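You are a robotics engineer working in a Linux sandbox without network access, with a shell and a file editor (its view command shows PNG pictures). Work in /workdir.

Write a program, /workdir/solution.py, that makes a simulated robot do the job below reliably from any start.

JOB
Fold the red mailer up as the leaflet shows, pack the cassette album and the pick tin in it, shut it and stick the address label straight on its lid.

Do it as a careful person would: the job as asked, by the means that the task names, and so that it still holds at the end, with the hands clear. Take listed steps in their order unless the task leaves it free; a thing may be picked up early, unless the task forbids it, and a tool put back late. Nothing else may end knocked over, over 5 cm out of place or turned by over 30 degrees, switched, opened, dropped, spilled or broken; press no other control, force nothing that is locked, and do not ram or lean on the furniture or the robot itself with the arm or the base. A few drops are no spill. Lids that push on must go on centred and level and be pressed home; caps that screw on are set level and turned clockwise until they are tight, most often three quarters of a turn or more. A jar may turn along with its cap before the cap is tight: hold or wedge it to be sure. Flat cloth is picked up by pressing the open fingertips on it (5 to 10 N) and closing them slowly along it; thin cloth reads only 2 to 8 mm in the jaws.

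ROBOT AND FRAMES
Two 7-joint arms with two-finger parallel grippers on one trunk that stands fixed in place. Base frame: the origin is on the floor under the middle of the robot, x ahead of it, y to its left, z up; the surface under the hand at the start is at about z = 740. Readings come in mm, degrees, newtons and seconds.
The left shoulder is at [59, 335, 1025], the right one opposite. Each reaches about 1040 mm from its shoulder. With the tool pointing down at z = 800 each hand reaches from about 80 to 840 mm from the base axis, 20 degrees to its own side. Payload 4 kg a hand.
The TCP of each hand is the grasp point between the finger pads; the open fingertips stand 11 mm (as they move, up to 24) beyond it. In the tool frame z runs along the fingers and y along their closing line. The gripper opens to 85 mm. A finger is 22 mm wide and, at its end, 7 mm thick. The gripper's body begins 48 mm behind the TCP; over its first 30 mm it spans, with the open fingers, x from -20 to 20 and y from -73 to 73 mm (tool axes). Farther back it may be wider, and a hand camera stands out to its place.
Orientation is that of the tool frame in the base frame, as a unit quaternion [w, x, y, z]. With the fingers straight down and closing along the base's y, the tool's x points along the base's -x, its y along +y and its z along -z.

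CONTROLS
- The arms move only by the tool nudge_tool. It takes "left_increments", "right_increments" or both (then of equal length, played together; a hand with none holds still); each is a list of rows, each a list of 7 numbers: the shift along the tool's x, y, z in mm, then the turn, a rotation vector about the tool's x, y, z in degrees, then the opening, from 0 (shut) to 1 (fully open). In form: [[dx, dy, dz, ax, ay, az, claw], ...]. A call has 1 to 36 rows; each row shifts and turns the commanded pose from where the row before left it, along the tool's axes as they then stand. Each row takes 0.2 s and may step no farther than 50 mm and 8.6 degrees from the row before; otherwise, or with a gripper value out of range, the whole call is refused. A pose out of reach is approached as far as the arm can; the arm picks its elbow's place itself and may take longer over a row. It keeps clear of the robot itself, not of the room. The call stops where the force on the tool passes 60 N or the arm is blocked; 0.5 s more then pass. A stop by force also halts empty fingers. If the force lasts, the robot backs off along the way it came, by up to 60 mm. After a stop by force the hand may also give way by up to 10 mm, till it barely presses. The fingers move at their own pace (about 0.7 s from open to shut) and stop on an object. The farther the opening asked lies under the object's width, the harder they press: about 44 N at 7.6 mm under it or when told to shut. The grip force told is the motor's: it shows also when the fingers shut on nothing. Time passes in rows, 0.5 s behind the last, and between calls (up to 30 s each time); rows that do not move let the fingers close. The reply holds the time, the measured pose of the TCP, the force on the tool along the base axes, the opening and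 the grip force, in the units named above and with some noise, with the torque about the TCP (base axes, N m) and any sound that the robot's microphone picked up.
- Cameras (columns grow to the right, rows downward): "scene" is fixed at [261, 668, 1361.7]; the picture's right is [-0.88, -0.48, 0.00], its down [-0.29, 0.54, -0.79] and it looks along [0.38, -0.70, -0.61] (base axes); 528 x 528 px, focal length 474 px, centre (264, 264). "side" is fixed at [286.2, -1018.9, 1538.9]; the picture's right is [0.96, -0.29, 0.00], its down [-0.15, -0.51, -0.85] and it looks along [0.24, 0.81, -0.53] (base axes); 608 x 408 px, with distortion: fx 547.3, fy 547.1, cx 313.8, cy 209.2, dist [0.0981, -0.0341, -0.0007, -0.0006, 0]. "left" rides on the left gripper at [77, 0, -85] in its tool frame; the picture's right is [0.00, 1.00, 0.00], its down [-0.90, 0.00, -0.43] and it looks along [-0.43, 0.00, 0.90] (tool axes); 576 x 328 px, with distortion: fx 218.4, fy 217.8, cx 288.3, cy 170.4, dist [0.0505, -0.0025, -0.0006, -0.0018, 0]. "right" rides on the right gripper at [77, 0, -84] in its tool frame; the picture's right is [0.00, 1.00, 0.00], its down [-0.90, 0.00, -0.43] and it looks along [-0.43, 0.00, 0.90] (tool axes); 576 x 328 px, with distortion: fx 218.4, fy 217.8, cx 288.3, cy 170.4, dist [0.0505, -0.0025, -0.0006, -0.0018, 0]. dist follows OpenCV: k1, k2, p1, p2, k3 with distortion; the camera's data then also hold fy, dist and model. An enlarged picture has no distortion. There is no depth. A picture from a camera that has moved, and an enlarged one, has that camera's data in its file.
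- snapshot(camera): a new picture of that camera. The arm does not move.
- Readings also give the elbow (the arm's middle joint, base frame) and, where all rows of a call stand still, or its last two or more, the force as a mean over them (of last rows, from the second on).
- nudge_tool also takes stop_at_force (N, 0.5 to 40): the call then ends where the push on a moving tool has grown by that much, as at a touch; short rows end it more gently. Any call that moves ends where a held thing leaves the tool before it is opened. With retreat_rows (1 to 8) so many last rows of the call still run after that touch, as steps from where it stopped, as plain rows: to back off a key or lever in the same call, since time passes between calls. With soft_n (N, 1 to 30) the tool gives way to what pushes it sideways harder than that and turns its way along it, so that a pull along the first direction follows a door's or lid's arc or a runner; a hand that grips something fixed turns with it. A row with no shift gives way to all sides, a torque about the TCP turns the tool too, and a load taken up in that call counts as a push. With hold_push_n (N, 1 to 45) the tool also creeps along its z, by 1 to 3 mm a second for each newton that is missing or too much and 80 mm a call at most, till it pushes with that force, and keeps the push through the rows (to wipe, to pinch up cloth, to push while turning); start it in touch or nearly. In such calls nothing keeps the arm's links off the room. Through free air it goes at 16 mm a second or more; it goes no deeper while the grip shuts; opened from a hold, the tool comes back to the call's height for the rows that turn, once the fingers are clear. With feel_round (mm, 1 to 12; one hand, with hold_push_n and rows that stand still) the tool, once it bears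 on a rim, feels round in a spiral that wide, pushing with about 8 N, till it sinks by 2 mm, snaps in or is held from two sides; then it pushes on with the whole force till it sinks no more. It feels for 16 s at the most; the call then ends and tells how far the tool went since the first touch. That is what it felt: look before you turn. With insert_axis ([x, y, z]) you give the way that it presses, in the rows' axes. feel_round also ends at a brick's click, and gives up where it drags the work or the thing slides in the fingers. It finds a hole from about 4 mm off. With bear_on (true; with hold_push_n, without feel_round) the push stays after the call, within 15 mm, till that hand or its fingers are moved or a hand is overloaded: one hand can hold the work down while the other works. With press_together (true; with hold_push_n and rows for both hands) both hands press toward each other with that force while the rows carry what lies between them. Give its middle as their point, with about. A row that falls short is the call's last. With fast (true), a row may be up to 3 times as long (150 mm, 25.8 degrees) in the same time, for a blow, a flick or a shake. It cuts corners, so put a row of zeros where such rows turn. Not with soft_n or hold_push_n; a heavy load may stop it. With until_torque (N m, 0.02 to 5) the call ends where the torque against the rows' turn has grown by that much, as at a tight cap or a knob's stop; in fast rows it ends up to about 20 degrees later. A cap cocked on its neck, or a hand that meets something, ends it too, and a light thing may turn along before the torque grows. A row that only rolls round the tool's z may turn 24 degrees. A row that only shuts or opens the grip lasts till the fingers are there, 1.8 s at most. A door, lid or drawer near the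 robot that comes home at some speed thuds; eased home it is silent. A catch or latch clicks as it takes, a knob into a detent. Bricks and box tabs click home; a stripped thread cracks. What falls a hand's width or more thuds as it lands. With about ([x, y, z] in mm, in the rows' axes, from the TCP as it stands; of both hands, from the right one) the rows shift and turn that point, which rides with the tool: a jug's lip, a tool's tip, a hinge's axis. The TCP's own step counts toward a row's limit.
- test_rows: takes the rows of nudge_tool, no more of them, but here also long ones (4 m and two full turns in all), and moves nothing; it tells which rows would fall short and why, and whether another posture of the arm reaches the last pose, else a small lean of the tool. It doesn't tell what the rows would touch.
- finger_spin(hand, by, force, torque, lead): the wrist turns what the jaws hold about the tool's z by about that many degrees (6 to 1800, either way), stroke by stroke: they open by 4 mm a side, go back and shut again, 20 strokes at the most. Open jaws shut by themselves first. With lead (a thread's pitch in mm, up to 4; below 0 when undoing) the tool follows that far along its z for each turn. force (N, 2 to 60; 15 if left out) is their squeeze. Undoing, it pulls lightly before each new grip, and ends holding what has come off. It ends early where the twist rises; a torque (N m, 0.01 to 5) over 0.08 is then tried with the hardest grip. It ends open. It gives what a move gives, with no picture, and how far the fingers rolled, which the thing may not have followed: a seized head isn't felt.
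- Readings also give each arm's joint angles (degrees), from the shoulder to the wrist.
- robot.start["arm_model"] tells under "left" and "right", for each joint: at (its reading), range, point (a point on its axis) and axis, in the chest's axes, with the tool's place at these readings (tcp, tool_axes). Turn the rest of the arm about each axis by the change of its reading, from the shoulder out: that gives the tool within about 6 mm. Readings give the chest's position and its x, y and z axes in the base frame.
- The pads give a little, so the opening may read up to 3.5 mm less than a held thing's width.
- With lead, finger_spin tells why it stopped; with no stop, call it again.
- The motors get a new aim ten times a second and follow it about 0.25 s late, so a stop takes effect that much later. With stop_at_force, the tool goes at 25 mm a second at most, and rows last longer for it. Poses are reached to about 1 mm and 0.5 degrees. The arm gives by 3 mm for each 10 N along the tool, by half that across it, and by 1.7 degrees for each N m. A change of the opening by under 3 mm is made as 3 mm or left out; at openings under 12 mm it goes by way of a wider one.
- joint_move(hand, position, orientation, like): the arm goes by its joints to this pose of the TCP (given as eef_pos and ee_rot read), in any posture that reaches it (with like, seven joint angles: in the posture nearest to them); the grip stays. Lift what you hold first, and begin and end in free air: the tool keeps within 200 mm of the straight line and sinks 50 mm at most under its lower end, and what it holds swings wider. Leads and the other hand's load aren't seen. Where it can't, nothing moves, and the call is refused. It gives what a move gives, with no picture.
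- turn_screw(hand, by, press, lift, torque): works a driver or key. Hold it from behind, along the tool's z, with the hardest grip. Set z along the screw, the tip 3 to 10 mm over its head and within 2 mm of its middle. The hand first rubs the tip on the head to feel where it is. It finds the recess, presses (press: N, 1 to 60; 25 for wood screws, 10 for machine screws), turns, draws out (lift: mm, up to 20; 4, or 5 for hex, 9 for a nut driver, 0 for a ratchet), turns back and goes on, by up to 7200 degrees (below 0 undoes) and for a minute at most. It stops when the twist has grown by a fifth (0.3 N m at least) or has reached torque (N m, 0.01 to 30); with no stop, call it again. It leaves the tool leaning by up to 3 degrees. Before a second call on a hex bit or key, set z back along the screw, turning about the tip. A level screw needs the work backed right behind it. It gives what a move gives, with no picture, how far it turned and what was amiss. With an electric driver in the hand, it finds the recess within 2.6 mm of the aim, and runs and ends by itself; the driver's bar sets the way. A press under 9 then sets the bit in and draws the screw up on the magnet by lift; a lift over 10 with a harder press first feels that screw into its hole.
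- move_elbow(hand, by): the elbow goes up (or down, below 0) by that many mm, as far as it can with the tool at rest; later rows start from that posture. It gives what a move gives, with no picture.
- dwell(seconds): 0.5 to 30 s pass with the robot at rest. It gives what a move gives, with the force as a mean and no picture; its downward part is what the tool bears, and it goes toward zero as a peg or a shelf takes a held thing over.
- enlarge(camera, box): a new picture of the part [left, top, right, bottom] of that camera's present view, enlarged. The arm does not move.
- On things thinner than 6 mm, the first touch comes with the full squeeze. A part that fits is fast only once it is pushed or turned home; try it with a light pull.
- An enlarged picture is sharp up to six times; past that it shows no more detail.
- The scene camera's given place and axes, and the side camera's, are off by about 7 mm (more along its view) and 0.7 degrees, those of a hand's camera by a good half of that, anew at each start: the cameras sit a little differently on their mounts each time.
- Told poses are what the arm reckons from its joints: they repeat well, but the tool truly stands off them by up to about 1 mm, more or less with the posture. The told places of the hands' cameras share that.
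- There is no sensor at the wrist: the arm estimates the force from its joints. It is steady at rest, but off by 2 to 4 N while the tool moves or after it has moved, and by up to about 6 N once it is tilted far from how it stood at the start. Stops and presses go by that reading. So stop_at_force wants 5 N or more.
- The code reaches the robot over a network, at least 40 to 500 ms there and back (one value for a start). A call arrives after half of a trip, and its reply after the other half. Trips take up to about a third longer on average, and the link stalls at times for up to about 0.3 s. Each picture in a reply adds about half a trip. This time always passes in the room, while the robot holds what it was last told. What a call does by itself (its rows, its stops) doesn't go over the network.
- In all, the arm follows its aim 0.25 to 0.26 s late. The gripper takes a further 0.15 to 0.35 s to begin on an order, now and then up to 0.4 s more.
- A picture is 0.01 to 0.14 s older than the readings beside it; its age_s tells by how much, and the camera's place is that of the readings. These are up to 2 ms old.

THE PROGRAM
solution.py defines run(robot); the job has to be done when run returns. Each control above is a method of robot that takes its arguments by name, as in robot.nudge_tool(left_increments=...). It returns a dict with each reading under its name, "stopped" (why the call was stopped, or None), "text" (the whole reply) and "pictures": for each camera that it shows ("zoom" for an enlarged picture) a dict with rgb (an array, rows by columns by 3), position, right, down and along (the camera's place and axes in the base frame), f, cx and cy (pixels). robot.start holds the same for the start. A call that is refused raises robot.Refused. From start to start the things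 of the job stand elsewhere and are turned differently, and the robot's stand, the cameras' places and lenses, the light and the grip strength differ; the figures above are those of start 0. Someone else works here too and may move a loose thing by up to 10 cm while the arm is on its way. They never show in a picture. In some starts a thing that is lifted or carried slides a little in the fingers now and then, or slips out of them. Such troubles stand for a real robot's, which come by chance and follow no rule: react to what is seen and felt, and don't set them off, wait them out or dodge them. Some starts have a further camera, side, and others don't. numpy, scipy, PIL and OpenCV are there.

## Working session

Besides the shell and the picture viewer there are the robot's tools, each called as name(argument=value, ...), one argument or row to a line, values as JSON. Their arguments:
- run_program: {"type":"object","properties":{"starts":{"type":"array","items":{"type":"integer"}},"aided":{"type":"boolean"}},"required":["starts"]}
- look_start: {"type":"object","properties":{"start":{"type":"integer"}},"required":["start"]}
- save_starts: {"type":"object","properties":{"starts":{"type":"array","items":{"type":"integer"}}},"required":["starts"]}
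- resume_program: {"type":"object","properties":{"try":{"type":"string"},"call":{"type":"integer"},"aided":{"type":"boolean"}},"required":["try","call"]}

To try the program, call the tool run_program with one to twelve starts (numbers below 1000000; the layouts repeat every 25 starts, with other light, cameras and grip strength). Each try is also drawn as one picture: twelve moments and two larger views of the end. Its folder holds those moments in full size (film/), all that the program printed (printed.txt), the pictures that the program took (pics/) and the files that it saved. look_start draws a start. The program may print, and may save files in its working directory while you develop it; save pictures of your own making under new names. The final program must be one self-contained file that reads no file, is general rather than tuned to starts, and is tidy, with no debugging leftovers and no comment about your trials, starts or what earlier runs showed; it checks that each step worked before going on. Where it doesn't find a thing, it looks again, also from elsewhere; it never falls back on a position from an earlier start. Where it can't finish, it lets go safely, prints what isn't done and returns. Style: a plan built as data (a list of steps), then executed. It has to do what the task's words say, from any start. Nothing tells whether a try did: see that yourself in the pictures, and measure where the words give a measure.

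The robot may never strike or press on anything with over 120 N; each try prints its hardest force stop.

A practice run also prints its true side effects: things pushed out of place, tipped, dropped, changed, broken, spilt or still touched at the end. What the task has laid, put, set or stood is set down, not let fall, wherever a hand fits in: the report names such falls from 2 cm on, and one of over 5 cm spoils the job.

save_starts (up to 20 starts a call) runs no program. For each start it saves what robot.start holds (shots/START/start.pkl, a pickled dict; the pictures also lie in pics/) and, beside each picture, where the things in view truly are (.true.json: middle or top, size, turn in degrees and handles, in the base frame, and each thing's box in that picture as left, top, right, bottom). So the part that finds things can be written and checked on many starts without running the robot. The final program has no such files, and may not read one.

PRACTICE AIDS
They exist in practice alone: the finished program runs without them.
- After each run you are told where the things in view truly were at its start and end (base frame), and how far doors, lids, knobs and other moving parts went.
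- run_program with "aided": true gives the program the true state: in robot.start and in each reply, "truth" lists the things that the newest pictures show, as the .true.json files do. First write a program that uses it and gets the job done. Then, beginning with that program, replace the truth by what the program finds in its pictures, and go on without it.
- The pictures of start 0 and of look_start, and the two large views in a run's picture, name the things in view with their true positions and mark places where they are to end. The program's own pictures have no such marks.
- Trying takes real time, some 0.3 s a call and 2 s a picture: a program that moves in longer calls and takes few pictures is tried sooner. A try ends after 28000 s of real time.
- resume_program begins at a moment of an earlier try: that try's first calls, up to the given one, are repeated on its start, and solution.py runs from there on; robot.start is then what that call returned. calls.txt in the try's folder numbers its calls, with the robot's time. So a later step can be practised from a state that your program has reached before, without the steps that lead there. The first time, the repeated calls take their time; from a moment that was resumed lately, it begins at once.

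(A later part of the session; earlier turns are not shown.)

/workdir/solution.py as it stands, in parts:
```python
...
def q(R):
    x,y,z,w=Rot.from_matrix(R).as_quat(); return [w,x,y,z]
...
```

View /workdir/view/leaf.png

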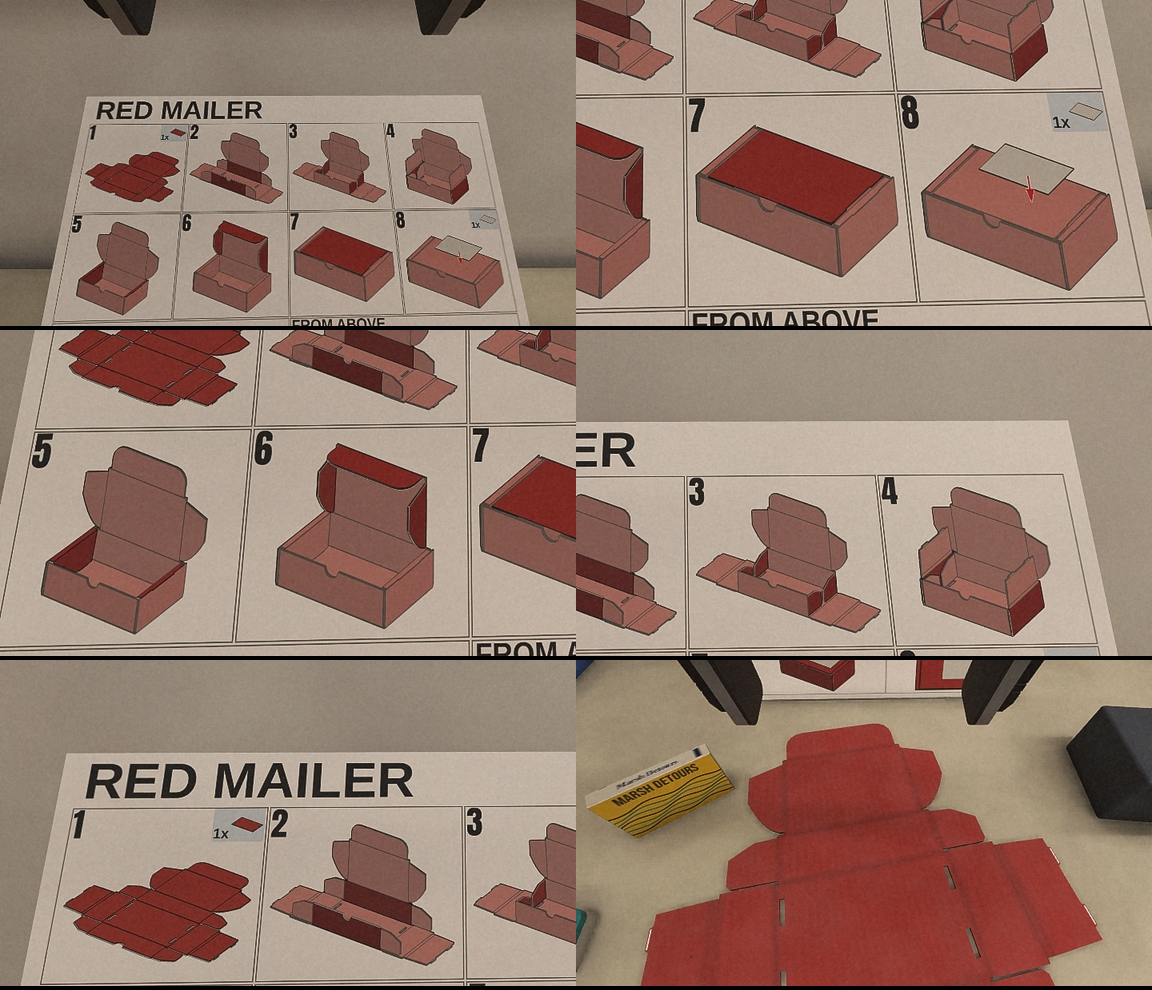

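View /workdir/view/z.png

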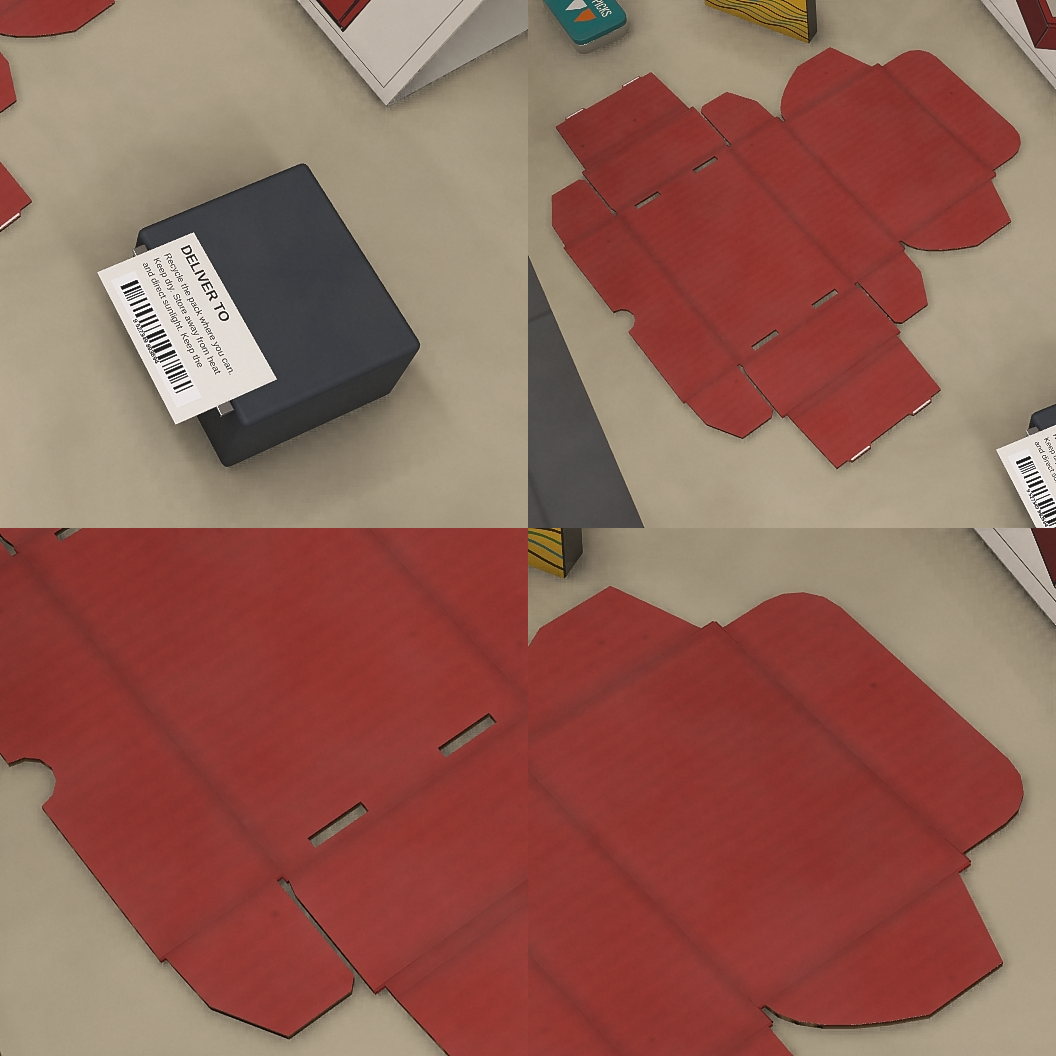

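```bash
cd /workdir; python3 -m pip list 2>/dev/null | head -40; which gcc g++ cc; cat > tools/kin.py <<'E'
import numpy as np, pickle
from scipy.spatial.transform import Rotation as Rot
def rotm(ax,a):
    K=np.array([[0,-ax[2],ax[1]],[ax[2],0,-ax[0]],[-ax[1],ax[0],0]])
    return np.eye(3)+np.sin(a)*K+(1-np.cos(a))*K@K
class Kin:
    def __init__(s,m,chest=(0,0,1024.8)):
        s.at=np.array(m['at']);s.rng=np.array(m['range']);s.pt=np.array(m['point'])+chest
        s.ax=np.array(m['axis']);s.ax/=np.linalg.norm(s.ax,axis=1)[:,None]
        s.tcp=np.array(m['tcp'])+chest;s.R0=np.array(m['tool_axes']).T
    def fk(s,q):
        R=np.eye(3);t=np.zeros(3);P=[];A=[]
        for i in range(7):
            P.append(R@s.pt[i]+t);A.append(R@s.ax[i])
            Ri=rotm(s.ax[i],np.radians(q[i]-s.at[i]))
            t=R@(s.pt[i]-Ri@s.pt[i])+t;R=R@Ri
        return R@s.tcp+t,R@s.R0,np.array(P),np.array(A)
if __name__=='__main__':
    d=pickle.load(open('shots/0/start.pkl','rb'))
    for h in('left','right'):
        k=Kin(d['arm_model'][h])
        p,R,P,A=k.fk(np.zeros(7));print(p,R.round(2),P.round(1),A.round(3),sep='\n')
    print(k.fk([23.4, 49.8, -20.3, 38.5, 33.6, 69.6, 141.1])[:2])
E
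python3 tools/kin.py
```

```text
[  60.11366891  328.65557191 2069.44080623]
[[-1. -0.  0.]
 [ 0. -1.  0.]
 [ 0.  0.  1.]]
[[  60.   330.   896.4]
 [  60.   335.3 1024.8]
 [  60.   341.7 1235.2]
 [  60.   335.4 1445.5]
 [  60.   329.  1654. ]
 [  60.   328.9 1759.9]
 [  60.1  328.6 1927.4]]
[[ 0.  0. -1.]
 [ 0.  1.  0.]
 [ 0. -0.  1.]
 [ 0.  1. -0.]
 [-0.  0.  1.]
 [ 0.  1.  0.]
 [ 0.  0.  1.]]
[  59.91356072 -328.71169048 2069.44916272]
[[-1.  0. -0.]
 [-0. -1. -0.]
 [-0. -0.  1.]]
[[  60.  -330.   896.4]
 [  60.  -335.4 1024.8]
 [  60.  -341.7 1235.1]
 [  60.  -335.4 1445.6]
 [  60.  -329.  1654. ]
 [  60.  -328.9 1759.9]
 [  59.9 -328.7 1927.4]]
[[ 0.  0.  1.]
 [ 0.  1.  0.]
 [-0. -0. -1.]
 [-0.  1.  0.]
 [ 0.  0. -1.]
 [-0.  1.  0.]
 [ 0.  0. -1.]]
(array([ 759.86337096,  -19.70402824, 1049.59837775]), array([[-8.68149625e-01,  4.20743292e-03,  4.96284934e-01],
       [ 3.55866568e-03,  9.99991536e-01, -2.25277584e-03],
       [-4.96289809e-01, -1.89679005e-04, -8.68157249e-01]]))which: no gcc in (/usr/local/sbin:/usr/local/bin:/usr/sbin:/usr/bin:/sbin:/bin)
which: no g++ in (/usr/local/sbin:/usr/local/bin:/usr/sbin:/usr/bin:/sbin:/bin)
which: no cc in (/usr/local/sbin:/usr/local/bin:/usr/sbin:/usr/bin:/sbin:/bin)
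```

```bash
cd /workdir; cat > tools/cam.py <<'E'
import numpy as np, cv2, json
from PIL import Image
def load(path):
    p=json.load(open(path+'.json'));p['rgb']=np.array(Image.open(path+'.png').convert('RGB'));return p
def project(p,X):
    X=np.asarray(X,float)-np.asarray(p['position'])
    z=X@np.asarray(p['along']);x=X@np.asarray(p['right'])/z;y=X@np.asarray(p['down'])/z
    if 'dist' in p:
        k1,k2,p1,p2,k3=p['dist'];r2=x*x+y*y;g=1+k1*r2+k2*r2**2+k3*r2**3
        x,y=x*g+2*p1*x*y+p2*(r2+2*x*x),y*g+p1*(r2+2*y*y)+2*p2*x*y
    return np.stack([p['cx']+p['f']*x,p['cy']+p.get('fy',p['f'])*y],-1)
def ortho(p,xr,yr,z,res=1.0):
    xs=np.arange(xr[1],xr[0],-res);ys=np.arange(yr[1],yr[0],-res)
    X,Y=np.meshgrid(xs,ys,indexing='ij')
    uv=project(p,np.stack([X,Y,np.full_like(X,z)],-1)).astype(np.float32)
    return cv2.remap(p['rgb'],uv[...,0]-.5,uv[...,1]-.5,cv2.INTER_LINEAR)
E
python3 - <<'E'
import sys;sys.path.insert(0,'/workdir/tools')
from cam import *
import pickle
W=Image.new('RGB',(5*400,5*240))
for s in range(25):
    d=pickle.load(open(f'/workdir/shots/{s}/start.pkl','rb'))
    p=d['pictures']['side']
    print(s,p['position'],p['rgb'].shape)
    o=ortho(d['pictures']['scene'],(400,1000),(-500,500),740,2.5)
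    o[int((1000-500)/2.5),::4]=(0,255,0)
    W.paste(Image.fromarray(o),((s%5)*400,(s//5)*240))
W.save('/workdir/view/ortho.png')
E
```

```text
0 [  286.2 -1018.9  1538.9] (408, 608, 3)
1 [ 254.4  758.7 1391.6] (408, 608, 3)
2 [ 346.4  637.4 1519.4] (408, 608, 3)
3 [ 906.3 -827.  1850.6] (408, 608, 3)
4 [ 819.1  504.8 1600.5] (408, 608, 3)
5 [ 378.6 -818.9 1338.7] (408, 608, 3)
6 [  275.6 -1023.6  2166.1] (408, 608, 3)
7 [ 829.1 -503.9 1536.4] (408, 608, 3)
8 [ 888.6 -585.8 1393.7] (408, 608, 3)
9 [ 360.7 -509.7 1558.3] (408, 608, 3)
10 [ 391.6  591.2 1447. ] (408, 608, 3)
11 [ 479.1 -700.  1472.5] (408, 608, 3)
12 [ 493.7  680.7 1501.3] (408, 608, 3)
13 [ 969.3 -504.  1538. ] (408, 608, 3)
14 [1011.3 -559.8 1881.3] (408, 608, 3)
15 [ 458.5  724.7 1341.6] (408, 608, 3)
16 [1072.  -608.2 1459.9] (408, 608, 3)
17 [ 735.4 -805.1 1825.1] (408, 608, 3)
18 [ 852.9 -621.  1580.1] (408, 608, 3)
19 [ 543.1  537.1 1591.2] (408, 608, 3)
20 [ 957.1  693.  1453.6] (408, 608, 3)
21 [ -72.6 -634.9 2214.8] (408, 608, 3)
22 [ 523.3  708.5 1429.2] (408, 608, 3)
23 [ 508.8 -671.9 1537.3] (408, 608, 3)
24 [ 256.7  783.7 1802.5] (408, 608, 3)
```

View /workdir/view/ortho.png

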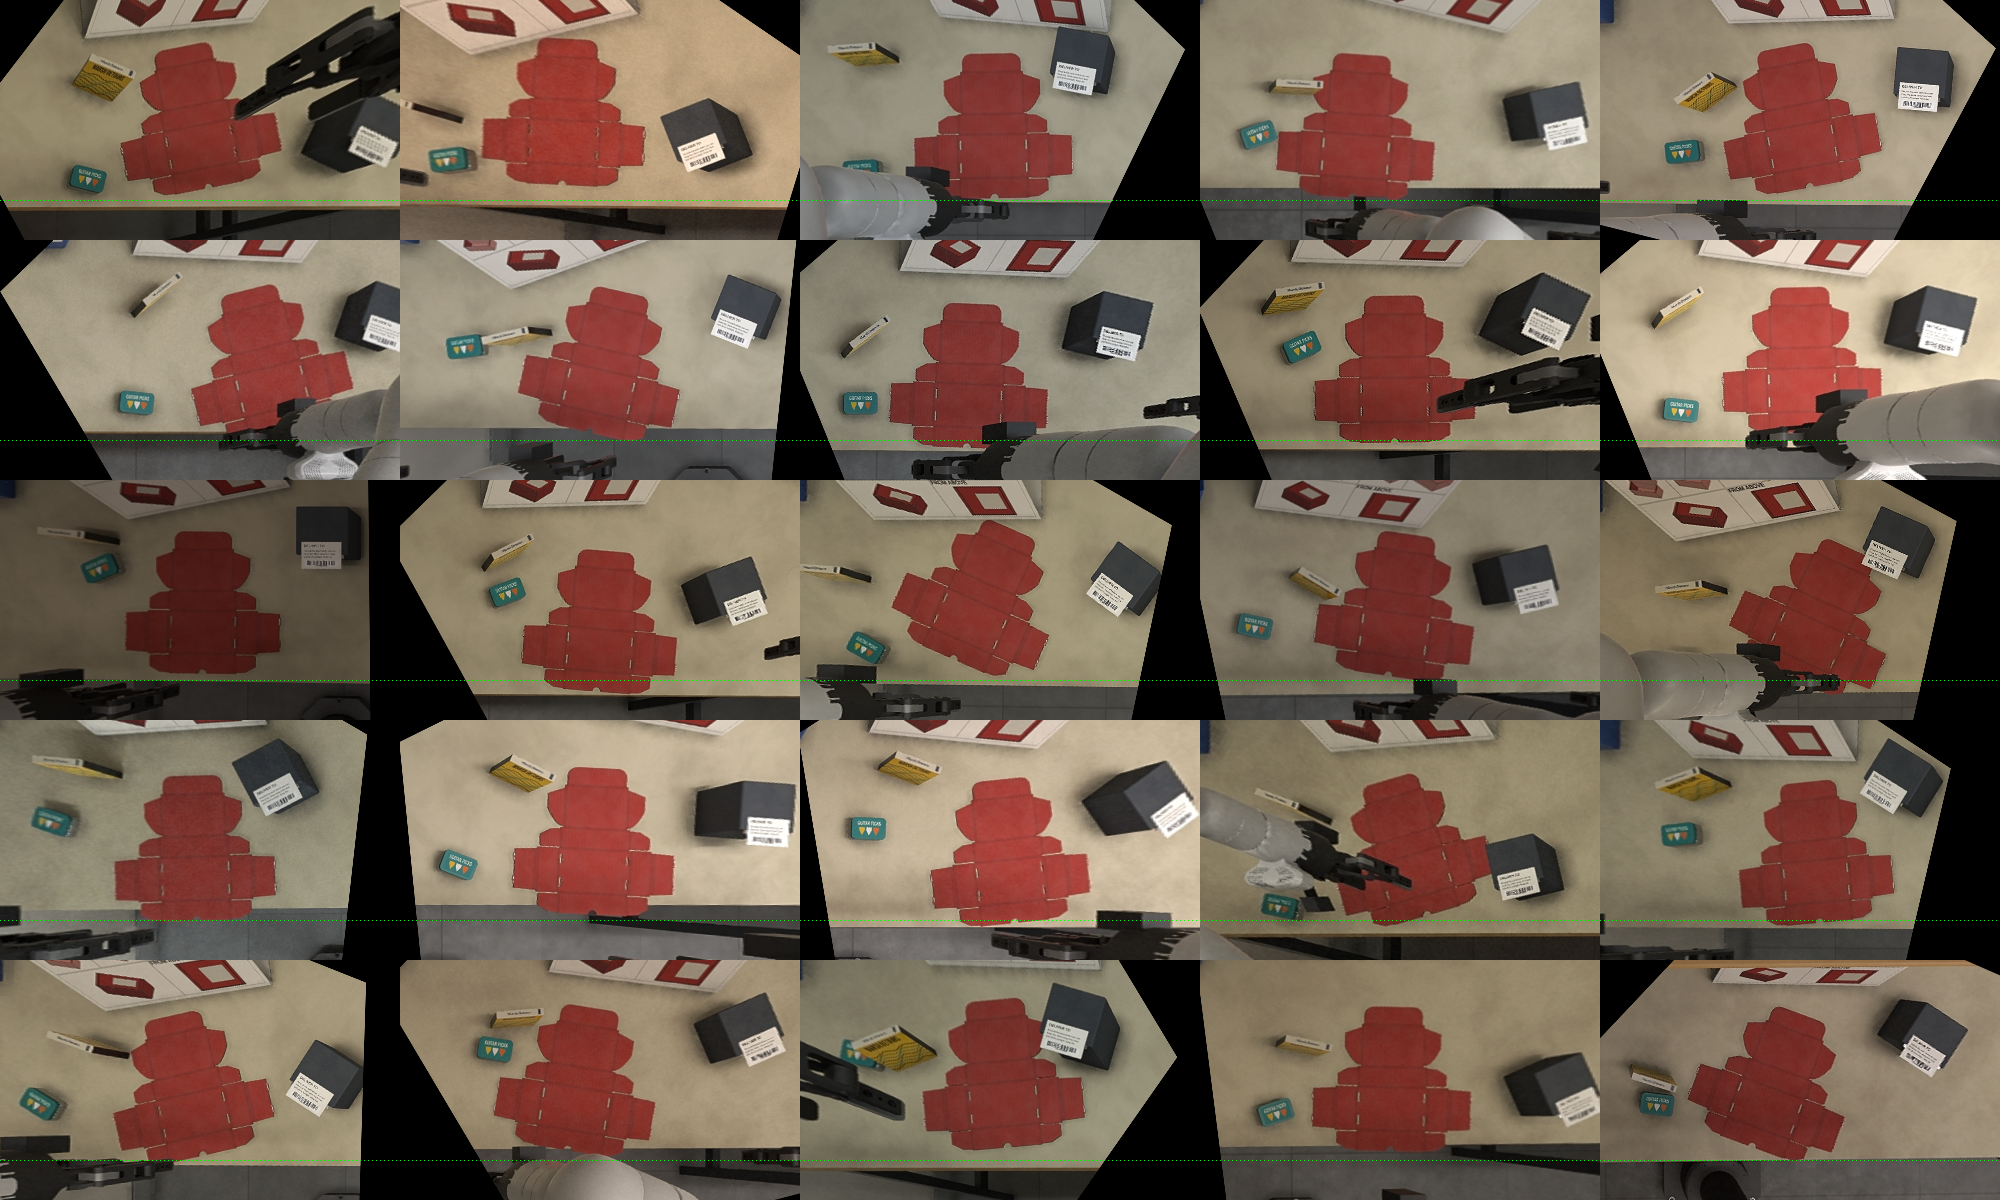

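```bash
cd /workdir; cat > lib.py <<'E'
import numpy as np, json, time
from scipy.spatial.transform import Rotation as Rot
np.set_printoptions(precision=1,suppress=True,linewidth=150)
def unit(v):
    v=np.asarray(v,float);return v/np.linalg.norm(v)
def quat(R):
    x,y,z,w=Rot.from_matrix(R).as_quat(); return [float(w),float(x),float(y),float(z)]
def mat(q): return Rot.from_quat([q[1],q[2],q[3],q[0]]).as_matrix()
def rot(axis,deg): return Rot.from_rotvec(unit(axis)*np.radians(deg)).as_matrix()
def aim(z,x):
    z=unit(z);x=unit(np.asarray(x,float)-z*np.dot(x,z));return np.column_stack([x,np.cross(z,x),z])
X,Y,Z=np.eye(3)
DOWN=aim(-Z,-X)
def tiplen(gap):
    return 11+np.sqrt(57.5**2-(gap/2-5.6)**2)-44.0
class Rig:
    def __init__(s,robot):
        s.robot=robot;s.T={};s.cmd={};s.g={};s.note(robot.start);s.sync()
        for h in('left','right'): s.g[h]=min(1,s.r[h+'_finger_gap']/85)
    def note(s,r):
        if 'left_eef_pos' in r: s.r=r
        s.fresh=[]
        for t in r.get('truth',[]) or []: s.T[t['name']]=t;s.fresh.append(t['name'])
        return r
    def pose(s,h): return np.array(s.r[h+'_eef_pos']),mat(s.r[h+'_ee_rot'])
    def sync(s,*hs):
        for h in hs or('left','right'): s.cmd[h]=s.pose(h)
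    def say(s,tag=''):
        r=s.r
        print(f"[{r['time_s']}] {tag} stop={r['stopped']}")
        for h in('left','right'):
            p,R=s.pose(h)
            print('   ',h[0],p,'err',p-s.cmd[h][0],'ang %.1f'%np.degrees(Rot.from_matrix(R.T@s.cmd[h][1]).magnitude()),'F',np.array(r[h+'_ft_force']),'gap',r[h+'_finger_gap'],'q',np.array(r[h+'_joint angles']).round().astype(int))
        extra=[l for l in r['text'].split('\n') if not l.startswith(('left_','right_','chest','time_s'))]
        if extra: print('    TEXT',extra)
    def angles(s):
        print('    ',{n.replace('red mailer ',''):(s.T[n]['now'] if 'now' in s.T[n] else (s.T[n].get('centre'),s.T[n].get('yaw'),s.T[n].get('tilt'))) for n in s.fresh if n.startswith('red mailer') and 'inside' not in n})
    def jump(s,h,p,R,like=None):
        kw={} if like is None else {'like':list(like)}
        s.note(s.robot.joint_move(hand=h,position=[float(v) for v in p],orientation=quat(R),**kw))
        s.cmd[h]=(np.array(p,float),R)
    def move(s,left=None,right=None,mm=30,deg=7,**kw):
        """waypoints (p,R,gap); None keeps"""
        paths={h:w for h,w in(('left',left),('right',right)) if w is not None}
        n=max(len(w) for w in paths.values())
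        rows={h:[] for h in paths};poses={h:[] for h in paths}
        cur={h:(*s.cmd[h],s.g[h]) for h in paths}
        for i in range(n):
            tg={};k=1
            for h,w in paths.items():
                p,R,g=(list(w[i])+[None]*3)[:3] if i<len(w) else (None,)*3
                p0,R0,g0=cur[h]
                p=p0 if p is None else np.asarray(p,float);R=R0 if R is None else R;g=g0 if g is None else g/85
                rv=Rot.from_matrix(R0.T@R).as_rotvec();tg[h]=(p,R,g,rv)
                k=max(k,int(np.ceil(np.linalg.norm(p-p0)/mm-1e-6)),int(np.ceil(np.degrees(np.linalg.norm(rv))/deg-1e-6)))
            for h,(p,R,g,rv) in tg.items():
                p0,R0,g0=cur[h];pp,RR=p0,R0
                for j in range(1,k+1):
                    pn=p0+(p-p0)*j/k;Rn=R0@Rot.from_rotvec(rv*j/k).as_matrix()
                    rows[h].append([*map(float,RR.T@(pn-pp)),*map(float,np.degrees(rv/k)),float(g0+(g-g0)*j/k)])
                    poses[h].append((pn,Rn));pp,RR=pn,Rn
                cur[h]=(p,R,g)
        N=len(next(iter(rows.values())))
        for a in range(0,N,36):
            r=s.note(s.robot.nudge_tool(**{h+'_increments':rows[h][a:a+36] for h in rows},**kw))
            for h in rows:
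                s.cmd[h]=poses[h][a:a+36][-1];s.g[h]=rows[h][a:a+36][-1][6]
            if r['stopped'] or 'hold_push_n' in kw:
                s.say('stopped');s.sync(*rows)
                if r['stopped']: break
        return r
    def zoom(s,cam,P,half=200):
        p=s.robot.start['pictures'][cam] if cam in s.robot.start.get('pictures',{}) else CAMS[cam]
        d=np.asarray(P,float)-p['position'];z=d@p['along']
        u=p['cx']+p['f']*(d@p['right'])/z;v=p['cy']+p['f']*(d@p['down'])/z;w=p['f']*half/z
        H,W=(528,528) if cam=='scene' else (408,608)
        return s.note(s.robot.enlarge(camera=cam,box=[int(max(0,u-w)),int(max(0,v-w)),int(min(W,u+w)),int(min(H,v+w))]))
CAMS={}
def at(tip,R,gap=0,side=0):
    """TCP pose that puts the fingertip at tip"""
    return (np.asarray(tip,float)-R[:,2]*tiplen(gap)-R[:,1]*side*gap/2,R,gap)
E
cat > solution.py <<'E'
import sys;sys.path.insert(0,'/workdir')
from lib import *
def run(robot):
    g=Rig(robot)
    m=g.T['red mailer'];c=np.array([*m['centre'][:2],740.]);yaw=m['yaw']+90
    RL=rot(Z,yaw)@rot(X,-25)@DOWN
    t=time.time()
    r=g.move(left=[at(c+[20,30,60],RL)]);g.say('above');print(list(r['pictures']),time.time()-t)
    g.move(left=[at(c+[20,30,12],RL)]);g.say('near')
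    g.move(left=[at(c+[20,30,-5],RL)],mm=2,stop_at_force=8);g.say('touch')
    g.move(left=[()]*3);g.say('still')
    g.move(left=[()]*3);g.say('still')
    g.move(left=[()]*8,hold_push_n=12);g.say('push')
    g.move(left=[()]*3);g.say('still')
    p,R=g.cmd['left']
    g.move(left=[(p-Z*3,R)]);g.say('3 deeper')
    g.move(left=[()]*3);g.say('still')
    g.move(left=[()]*3);g.say('still')
    p,R=g.cmd['left']
    g.move(left=[(p+[-100,0,0],rot(Z,-yaw)@R)],mm=10);g.say('dragged');g.angles()
    g.zoom('scene',c+[-80,0,40]);g.angles()
E
```

```text
(no output)
```

run_program(
  starts=[22],
  aided=true,
)

```text
start 22: the program ran to its end; ended at 21 s after 12 calls; force stops 0; side effects: order box is still touched; picture: runs/006_start22/film.png
truly, at the start (base frame, mm): red mailer middle [633.0, 1.0, 741.0], turned -85.0 degrees; cassette album middle [741.0, 218.0, 774.0], turned -69.0 degrees; red mailer inside top [637.0, 2.0, 743.0], turned -85.0 degrees; pick tin middle [746.0, 333.0, 750.0], turned -102.0 degrees; address label middle [728.0, -198.0, 816.0], turned -106.0 degrees; red mailer left inner wall middle [619.0, 172.0, 741.0], turned to 0.0 degrees (shut 90.0, open 0.0); red mailer left front ear middle [546.0, 103.0, 741.0], turned to -0.0 degrees (shut 90.0, open 0.0); red mailer left wall top middle [621.0, 144.0, 741.0], turned to 0.0 degrees (shut 90.0, open 0.0); red mailer left outer wall middle [624.0, 115.0, 741.0], turned to -0.0 degrees (shut 90.0, open 0.0); red mailer left back ear middle [702.0, 116.0, 741.0], turned to 0.0 degrees (shut 90.0, open 0.0); red mailer right front ear middle [565.0, -113.0, 741.0], turned to -0.0 degrees (shut 90.0, open 0.0); red mailer front wall middle [555.0, -5.0, 741.0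], turned to 0.0 degrees (shut 90.0, open 0.0); red mailer right wall top middle [646.0, -141.0, 741.0], turned to 0.0 degrees (shut 90.0, open 0.0); red mailer right outer wall middle [643.0, -112.0, 741.0], turned to -0.0 degrees (shut 90.0, open 0.0); red mailer right inner wall middle [648.0, -169.0, 741.0], turned to 0.0 degrees (shut 90.0, open 0.0); red mailer left lid wing middle [783.0, 110.0, 741.0], turned to 0.0 degrees (shut 90.0, open 0.0)
truly, at the end (base frame, mm): red mailer middle [549.0, -4.0, 741.0], turned -87.0 degrees; cassette album middle [741.0, 218.0, 774.0], turned -69.0 degrees; red mailer inside top [553.0, -4.0, 743.0], turned -87.0 degrees; pick tin middle [746.0, 333.0, 750.0], turned -102.0 degrees; address label middle [728.0, -198.0, 816.0], turned -106.0 degrees; red mailer left outer wall middle [542.0, 110.0, 742.0], turned to 0.0 degrees (shut 90.0, open 0.0); red mailer back wall middle [628.0, 1.0, 742.0], turned to 0.0 degrees (shut 90.0, open 0.0); red mailer left back ear middle [620.0, 109.0, 742.0], turned to 0.0 degrees (shut 90.0, open 0.0); red mailer front wall middle [470.0, -9.0, 742.0], turned to 0.0 degrees (shut 90.0, open 0.0); red mailer left wall top middle [540.0, 139.0, 742.0], turned to -0.0 degrees (shut 90.0, open 0.0); red mailer left front ear middle [464.0, 100.0, 742.0], turned to 0.0 degrees (shut 90.0, open 0.0); red mailer left inner wall middle [539.0, 167.0, 742.0], turned to -0.0 degrees (shut 90.0, open 0.0); red mailer lid middle [706.0, 5.0, 742.0], turned to -0.0 degrees (shut 90.0, open 0.0); red mailer right outer wall middle [556.0, -118.0, 742.0], turned to 0.1 degrees (shut 90.0, open 0.0); red mailer left lid wing middle [701.0, 101.0, 742.0], turned to 0.0 degrees (shut 90.0, open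 0.0); red mailer right back ear middle [633.0, -107.0, 742.0], turned to 0.0 degrees (shut 90.0, open 0.0)
truly, parts that move: red mailer left inner wall turns from 90 (shut) to 0 (open) degrees: 0 at the start, 0 to 0 on the way, -0 at the end; red mailer left front ear turns from 90 (shut) to 0 (open) degrees: -0 at the start, -0 to -0 on the way, 0 at the end; red mailer left wall top turns from 90 (shut) to 0 (open) degrees: 0 at the start, 0 to 0 on the way, -0 at the end; red mailer left outer wall turns from 90 (shut) to 0 (open) degrees: -0 at the start, -0 to -0 on the way, 0 at the end; red mailer left back ear turns from 90 (shut) to 0 (open) degrees: 0 at the start, 0 to 0 on the way, 0 at the end; red mailer right front ear turns from 90 (shut) to 0 (open) degrees: -0 at the start, -0 to -0 on the way, -0 at the end; red mailer front wall turns from 90 (shut) to 0 (open) degrees: 0 at the start, 0 to 0 on the way, 0 at the end; red mailer right wall top turns from 90 (shut) to 0 (open) degrees: 0 at the start, 0 to 0 on the way, 0 at the end
 [0. 0. 0.] ang 0.0 F [-2.3  4.3 11.4] gap 0.0 q [ -6  69 -49  69  31  46 141]
    r [ 433.3 -154.  1083.8] err [-0.3  0.1  0.1] ang 0.1 F [-0.3  0.   0.1] gap 85.3 q [ -5  18 -42  82  12  84 143]
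    TEXT ["left joints allow a turn about the tool's z of: [50.0, -360.0]"]
[13.5] still stop=None
    l [653.5  39.4 765.3] err [0. 0. 0.] ang 0.0 F [-2.3  4.1 11.1] gap 0.0 q [ -6  69 -49  69  31  46 141]
    r [ 433.3 -154.  1083.8] err [-0.3  0.1  0.1] ang 0.1 F [-0.3  0.   0.1] gap 85.3 q [ -5  18 -42  82  12  84 143]
    TEXT ["left joints allow a turn about the tool's z of: [50.0, -360.0]"]
[14.5] 3 deeper stop=None
    l [653.5  39.4 765.1] err [0.  0.  2.8] ang 0.3 F [-2.5  3.8 13.6] gap 0.0 q [ -6  69 -50  70  31  46 141]
    r [ 433.2 -154.  1083.8] err [-0.4  0.1  0.1] ang 0.1 F [-0.3  0.   0.1] gap 85.3 q [ -5  18 -42  82  12  84 143]
    TEXT ["left joints allow a turn about the tool's z of: [50.0, -360.0]"]
[16.0] still stop=None
    l [653.5  39.4 765.1] err [0.  0.  2.8] ang 0.3 F [-2.3  3.6 13.5] gap 0.0 q [ -6  69 -50  69  31  46 141]
    r [ 433.3 -154.  1083.8] err [-0.3  0.1  0.1] ang 0.1 F [-0.3  0.   0.1] gap 85.3 q [ -5  18 -42  82  12  84 143]
    TEXT ["left joints allow a turn about the tool's z of: [50.0, -360.0]"]
[17.4] still stop=None
    l [653.5  39.4 765.1] err [0.  0.  2.8] ang 0.3 F [-2.5  3.7 13.6] gap 0.0 q [ -6  69 -50  69  31  46 141]
    r [ 433.3 -154.  1083.8] err [-0.3  0.1  0.1] ang 0.1 F [-0.3  0.1  0.1] gap 85.3 q [ -5  18 -42  82  12  84 143]
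    TEXT ["left joints allow a turn about the tool's z of: [50.0, -360.0]"]
[20.2] dragged stop=None
    l [557.5  38.6 765.2] err [ 4.  -0.8  2.9] ang 1.1 F [ 5.5  0.7 10.9] gap 0.0 q [ -9  62 -49  91  34  33 136]
    r [ 433.4 -154.1 1083.7] err [-0.2  0.   0. ] ang 0.0 F [-0.6  0.4  0.5] gap 85.3 q [ -5  18 -42  82  12  84 143]
    TEXT ["left joints allow a turn about the tool's z of: [60.0, -360.0]"]
     {'red mailer': ([549.0, -4.0, 741.0], -87.0, 0), 'left outer wall': 0.0, 'back wall': 0.0, 'left back ear': 0.0, 'front wall': 0.0, 'left wall top': -0.0, 'left front ear': 0.0, 'left inner wall': -0.0, 'lid': -0.0, 'right outer wall': 0.1, 'left lid wing': 0.0, 'right back ear': 0.0}
     {'red mailer': ([549.0, -4.0, 741.0], -87.0, 0), 'left outer wall': 0.0, 'back wall': 0.0, 'left back ear': 0.0, 'front wall': 0.0, 'left wall top': -0.0, 'left front ear': 0.0, 'left inner wall': -0.0, 'lid': -0.0, 'right outer wall': 0.1, 'left lid wing': 0.0, 'right back ear': 0.0}
```

```bash
cd /workdir; grep -v "^    r \|TEXT" runs/006_start22/printed.txt | cut -c1-200 | head -40; ls runs/006_start22/pics; grep -o "\['scene.*\|\[\] .*" runs/006_start22/printed.txt
```

```text
[3.0] above stop=None
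    l [651.8  41.2 821.2] err [-0.3  0.  -0.8] ang 0.2 F [-1.   0.8  3.2] gap 0.0 q [ -7  64 -52  68  29  51 141]
[] 1.8901550769805908
[4.3] near stop=None
    l [652.1  40.6 774.1] err [-0.  -0.6  0.1] ang 0.1 F [-0.3  2.   3.2] gap 0.0 q [ -6  68 -50  69  30  47 141]
[6.8] stopped stop=stopped in row 9 (left hand): the force on the tool changed by as much as was asked; the commanded pose now lies on the row's line, as far along as the tool got
    l [651.7  41.3 766.2] err [-0.4  0.1  9.2] ang 0.1 F [-0.9  1.1  4.5] gap 0.0 q [ -6  69 -50  70  31  46 141]
[6.8] touch stop=stopped in row 9 (left hand): the force on the tool changed by as much as was asked; the commanded pose now lies on the row's line, as far along as the tool got
    l [651.7  41.3 766.2] err [0. 0. 0.] ang 0.0 F [-0.9  1.1  4.5] gap 0.0 q [ -6  69 -50  70  31  46 141]
[8.3] still stop=None
    l [651.7  41.3 766.2] err [0. 0. 0.] ang 0.1 F [-0.6  1.1  4.5] gap 0.0 q [ -6  69 -50  70  31  46 141]
[9.7] still stop=None
    l [651.7  41.3 766.2] err [0. 0. 0.] ang 0.1 F [-0.6  1.2  4.4] gap 0.0 q [ -6  69 -50  70  31  46 141]
[12.1] stopped stop=None
    l [653.5  39.4 765.3] err [ 1.8 -1.9 -0.9] ang 0.3 F [-2.3  4.3 11.4] gap 0.0 q [ -6  69 -49  69  31  46 141]
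[12.1] push stop=None
    l [653.5  39.4 765.3] err [0. 0. 0.] ang 0.0 F [-2.3  4.3 11.4] gap 0.0 q [ -6  69 -49  69  31  46 141]
[13.5] still stop=None
    l [653.5  39.4 765.3] err [0. 0. 0.] ang 0.0 F [-2.3  4.1 11.1] gap 0.0 q [ -6  69 -49  69  31  46 141]
[14.5] 3 deeper stop=None
    l [653.5  39.4 765.1] err [0.  0.  2.8] ang 0.3 F [-2.5  3.8 13.6] gap 0.0 q [ -6  69 -50  70  31  46 141]
[16.0] still stop=None
    l [653.5  39.4 765.1] err [0.  0.  2.8] ang 0.3 F [-2.3  3.6 13.5] gap 0.0 q [ -6  69 -50  69  31  46 141]
[17.4] still stop=None
    l [653.5  39.4 765.1] err [0.  0.  2.8] ang 0.3 F [-2.5  3.7 13.6] gap 0.0 q [ -6  69 -50  69  31  46 141]
[20.2] dragged stop=None
    l [557.5  38.6 765.2] err [ 4.  -0.8  2.9] ang 1.1 F [ 5.5  0.7 10.9] gap 0.0 q [ -9  62 -49  91  34  33 136]
     {'red mailer': ([549.0, -4.0, 741.0], -87.0, 0), 'left outer wall': 0.0, 'back wall': 0.0, 'left back ear': 0.0, 'front wall': 0.0, 'left wall top': -0.0, 'left front ear': 0.0, 'left inner wall'
     {'red mailer': ([549.0, -4.0, 741.0], -87.0, 0), 'left outer wall': 0.0, 'back wall': 0.0, 'left back ear': 0.0, 'front wall': 0.0, 'left wall top': -0.0, 'left front ear': 0.0, 'left inner wall'
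000_left.json
000_left.png
000_right.json
000_right.png
000_scene.json
000_scene.png
000_side.json
000_side.png
015_zoom.json
015_zoom.png
[] 1.8901550769805908
```

View /workdir/runs/006_start22/film.png

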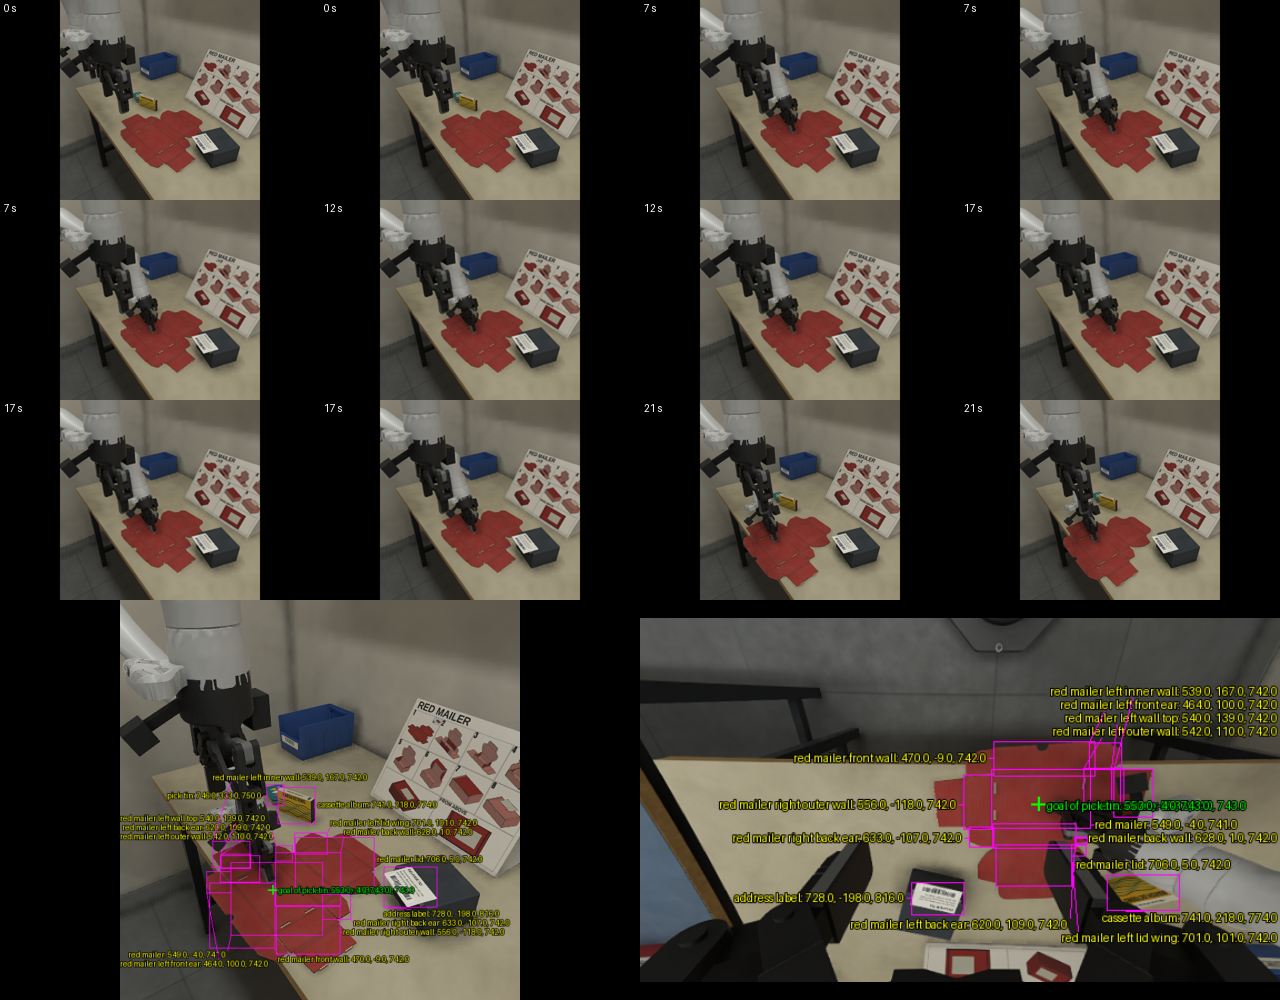

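```bash
cd /workdir; cat > solution.py <<'E'
import sys;sys.path.insert(0,'/workdir')
from lib import *
def run(robot):
    g=Rig(robot)
    p=robot.start['pictures']['scene']
    P=p['position']+p['along']*480
    # hand seen square-on
    z=p['down'];
    for k,(x,gap) in enumerate([(-p['right'],0),(p['along'],0),(p['along'],85)]):
        z=unit(p['down']-0.0*p['along'])
        R=aim(-Z,x)
        Q=np.array([470,-250,1000.])
        g.jump('right',Q,R);g.move(right=[(None,None,gap)]*5);g.say()
        g.zoom('scene',Q+Z*70,130)
E
python3 - <<'E'
import re
s=open('/workdir/lib.py').read()
s=s.replace("'chest','time_s'))","'chest','time_s','left joints','right joints'))")
open('/workdir/lib.py','w').write(s)
E
cat > solution.py <<'E'
import sys;sys.path.insert(0,'/workdir')
from lib import *
def run(robot):
    g=Rig(robot)
    # left camera looks along -y, level
    cam=unit([-0.4287,0,0.9034])
    RL=rot(X,-(90-25.4))@aim(-Z,Y)
    print(RL@cam)
    g.jump('left',[520,260,1050],RL)
    c=g.pose('left')[0]+RL@[77,0,-85]
    Q=c+[0,-420,-70]
    for x,gap in [(-X,0),(-Y,0),(-Y,85)]:
        g.jump('right',Q,aim(-Z,x));g.move(right=[(None,None,gap)]*5);g.say()
        r=robot.enlarge(camera='left',box=[288-110,170-75,288+110,170+60])
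E
```

```text
(no output)
```

run_program(
  starts=[9],
  aided=true,
)

```text
start 9: the program ran to its end; ended at 33 s after 10 calls; force stops 0; side effects: none; picture: runs/007_start9/film.png
truly, at the start (base frame, mm): red mailer middle [621.0, 7.0, 741.0], turned -89.0 degrees; cassette album middle [808.0, 332.0, 774.0], turned -58.0 degrees; red mailer inside top [625.0, 7.0, 743.0], turned -89.0 degrees; pick tin middle [569.0, 314.0, 750.0], turned -96.0 degrees; address label middle [719.0, -250.0, 816.0], turned -104.0 degrees; red mailer left front ear middle [541.0, 114.0, 741.0], turned to -0.0 degrees (shut 90.0, open 0.0); red mailer left inner wall middle [617.0, 178.0, 741.0], turned to 0.0 degrees (shut 90.0, open 0.0); red mailer right front ear middle [546.0, -103.0, 741.0], turned to -0.0 degrees (shut 90.0, open 0.0); red mailer left wall top middle [618.0, 150.0, 741.0], turned to 0.0 degrees (shut 90.0, open 0.0); red mailer left outer wall middle [619.0, 121.0, 741.0], turned to -0.0 degrees (shut 90.0, open 0.0); red mailer right inner wall middle [626.0, -164.0, 741.0], turned to 0.0 degrees (shut 90.0, open 0.0); red mailer right wall top middle [625.0, -135.0, 741.0], turned to 0.0 degrees (shut 90.0, open 0.0); red mailer front wall middle [542.0, 5.0, 741.0], turned to 0.0 degrees (shut 90.0, open 0.0); red mailer right outer wall middle [624.0, -107.0, 741.0], turned to -0.0 degrees (shut 90.0, open 0.0); red mailer left back ear middle [697.0, 118.0, 741.0], turned to 0.0 degrees (shut 90.0, open 0.0); red mailer right back ear middle [702.0, -99.0, 741.0], turned to 0.0 degrees (shut 90.0, open 0.0)
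truly, at the end (base frame, mm): red mailer middle [621.0, 7.0, 741.0], turned -89.0 degrees; cassette album middle [808.0, 332.0, 774.0], turned -58.0 degrees; red mailer inside top [625.0, 7.0, 743.0], turned -89.0 degrees; pick tin middle [569.0, 314.0, 750.0], turned -96.0 degrees; address label middle [719.0, -250.0, 816.0], turned -104.0 degrees; red mailer right front ear middle [546.0, -103.0, 741.0], turned to -0.0 degrees (shut 90.0, open 0.0); red mailer front wall middle [542.0, 5.0, 741.0], turned to 0.0 degrees (shut 90.0, open 0.0); red mailer right outer wall middle [624.0, -107.0, 741.0], turned to -0.0 degrees (shut 90.0, open 0.0); red mailer right wall top middle [625.0, -135.0, 741.0], turned to 0.0 degrees (shut 90.0, open 0.0); red mailer right inner wall middle [626.0, -164.0, 741.0], turned to 0.0 degrees (shut 90.0, open 0.0); red mailer left front ear middle [541.0, 114.0, 741.0], turned to -0.0 degrees (shut 90.0, open 0.0); red mailer right back ear middle [702.0, -99.0, 741.0], turned to 0.0 degrees (shut 90.0, open 0.0); red mailer back wall middle [701.0, 9.0, 741.0], turned to -0.0 degrees (shut 90.0, open 0.0); red mailer left outer wall middle [619.0, 121.0, 741.0], turned to -0.0 degrees (shut 90.0, open 0.0); red mailer left wall top middle [618.0, 150.0, 741.0], turned to 0.0 degrees (shut 90.0, open 0.0); red mailer left back ear middle [697.0, 118.0, 741.0], turned to 0.0 degrees (shut 90.0, open 0.0)
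truly, parts that move: red mailer left front ear turns from 90 (shut) to 0 (open) degrees: -0 at the start, -0 to -0 on the way, -0 at the end; red mailer left inner wall turns from 90 (shut) to 0 (open) degrees: 0 at the start, 0 to 0 on the way, 0 at the end; red mailer right front ear turns from 90 (shut) to 0 (open) degrees: -0 at the start, -0 to -0 on the way, -0 at the end; red mailer left wall top turns from 90 (shut) to 0 (open) degrees: 0 at the start, 0 to 0 on the way, 0 at the end; red mailer left outer wall turns from 90 (shut) to 0 (open) degrees: -0 at the start, -0 to -0 on the way, -0 at the end; red mailer right inner wall turns from 90 (shut) to 0 (open) degrees: 0 at the start, 0 to 0 on the way, 0 at the end; red mailer right wall top turns from 90 (shut) to 0 (open) degrees: 0 at the start, 0 to 0 on the way, 0 at the end; red mailer front wall turns from 90 (shut) to 0 (open) degrees: 0 at the start, 0 to 0 on the way, 0 at the end
[ 0. -1. -0.]
[15.3]  stop=None
    l [ 519.9  260.2 1050.1] err [-0.1  0.2  0.1] ang 0.3 F [-4.2 -2.   5.7] gap 85.3 q [-28  37  -6  89 -53  91 -50]
    r [519.9 -50.2 946.7] err [-0.1 -0.3 -0.2] ang 0.2 F [ 0.1 -1.6 -1.5] gap 0.0 q [ 16  38 -28  74  18  71 136]
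[29.7]  stop=None
    l [ 519.9  260.2 1050. ] err [-0.1  0.2  0. ] ang 0.3 F [-3.8 -1.9  5.7] gap 85.3 q [-28  37  -6  89 -53  91 -50]
    r [520.1 -50.1 947.2] err [ 0.1 -0.2  0.3] ang 0.2 F [-1.6 -1.3 -0.2] gap 0.0 q [  54   40   42   76  -26   74 -101]
[33.2]  stop=None
    l [ 519.9  260.2 1050. ] err [-0.1  0.2  0. ] ang 0.3 F [-3.8 -2.   5.6] gap 85.3 q [-28  37  -6  89 -53  91 -50]
    r [520.1 -50.1 947.1] err [ 0.1 -0.2  0.2] ang 0.2 F [-1.7 -1.3 -0.3] gap 85.3 q [  54   40   42   76  -26   74 -101]
```

```bash
cd /workdir; ls runs/007_start9/pics; python3 - <<'E'
import sys;sys.path.insert(0,'/workdir/tools')
from cam import *
import glob
outs=[]
for f in sorted(glob.glob('runs/007_start9/pics/*zoom.png')):
    p=load(f[:-4])
    res=0.4
    a=np.arange(-120,120,res);b=np.arange(240,-40,-res)
    A,B=np.meshgrid(a,b)
    uv=project(p,np.stack([520+A,np.full_like(A,-50.1),947+B],-1)).astype(np.float32)
    o=cv2.remap(p['rgb'],uv[...,0]-.5,uv[...,1]-.5,cv2.INTER_CUBIC)
    o=(255*(o/255.)**0.55).astype(np.uint8)
    for k in range(-120,121,20):
        i=int((k+120)/res)
        if i<o.shape[1]: o[::3,i]=(255,0,0) if k else (0,255,0)
    for k in range(-20,240,20):
        i=int((240-k)/res);o[i,::3]=(255,0,0) if k else (0,255,0)
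        cv2.putText(o,str(k),(2,i-2),0,.4,(0,0,255))
    outs.append(o)
Image.fromarray(np.hstack(outs)).save('view/grip.png')
E
```

```text
000_left.json
000_left.png
000_right.json
000_right.png
000_scene.json
000_scene.png
000_side.json
000_side.png
005_zoom.json
005_zoom.png
009_zoom.json
009_zoom.png
013_zoom.json
013_zoom.png
```

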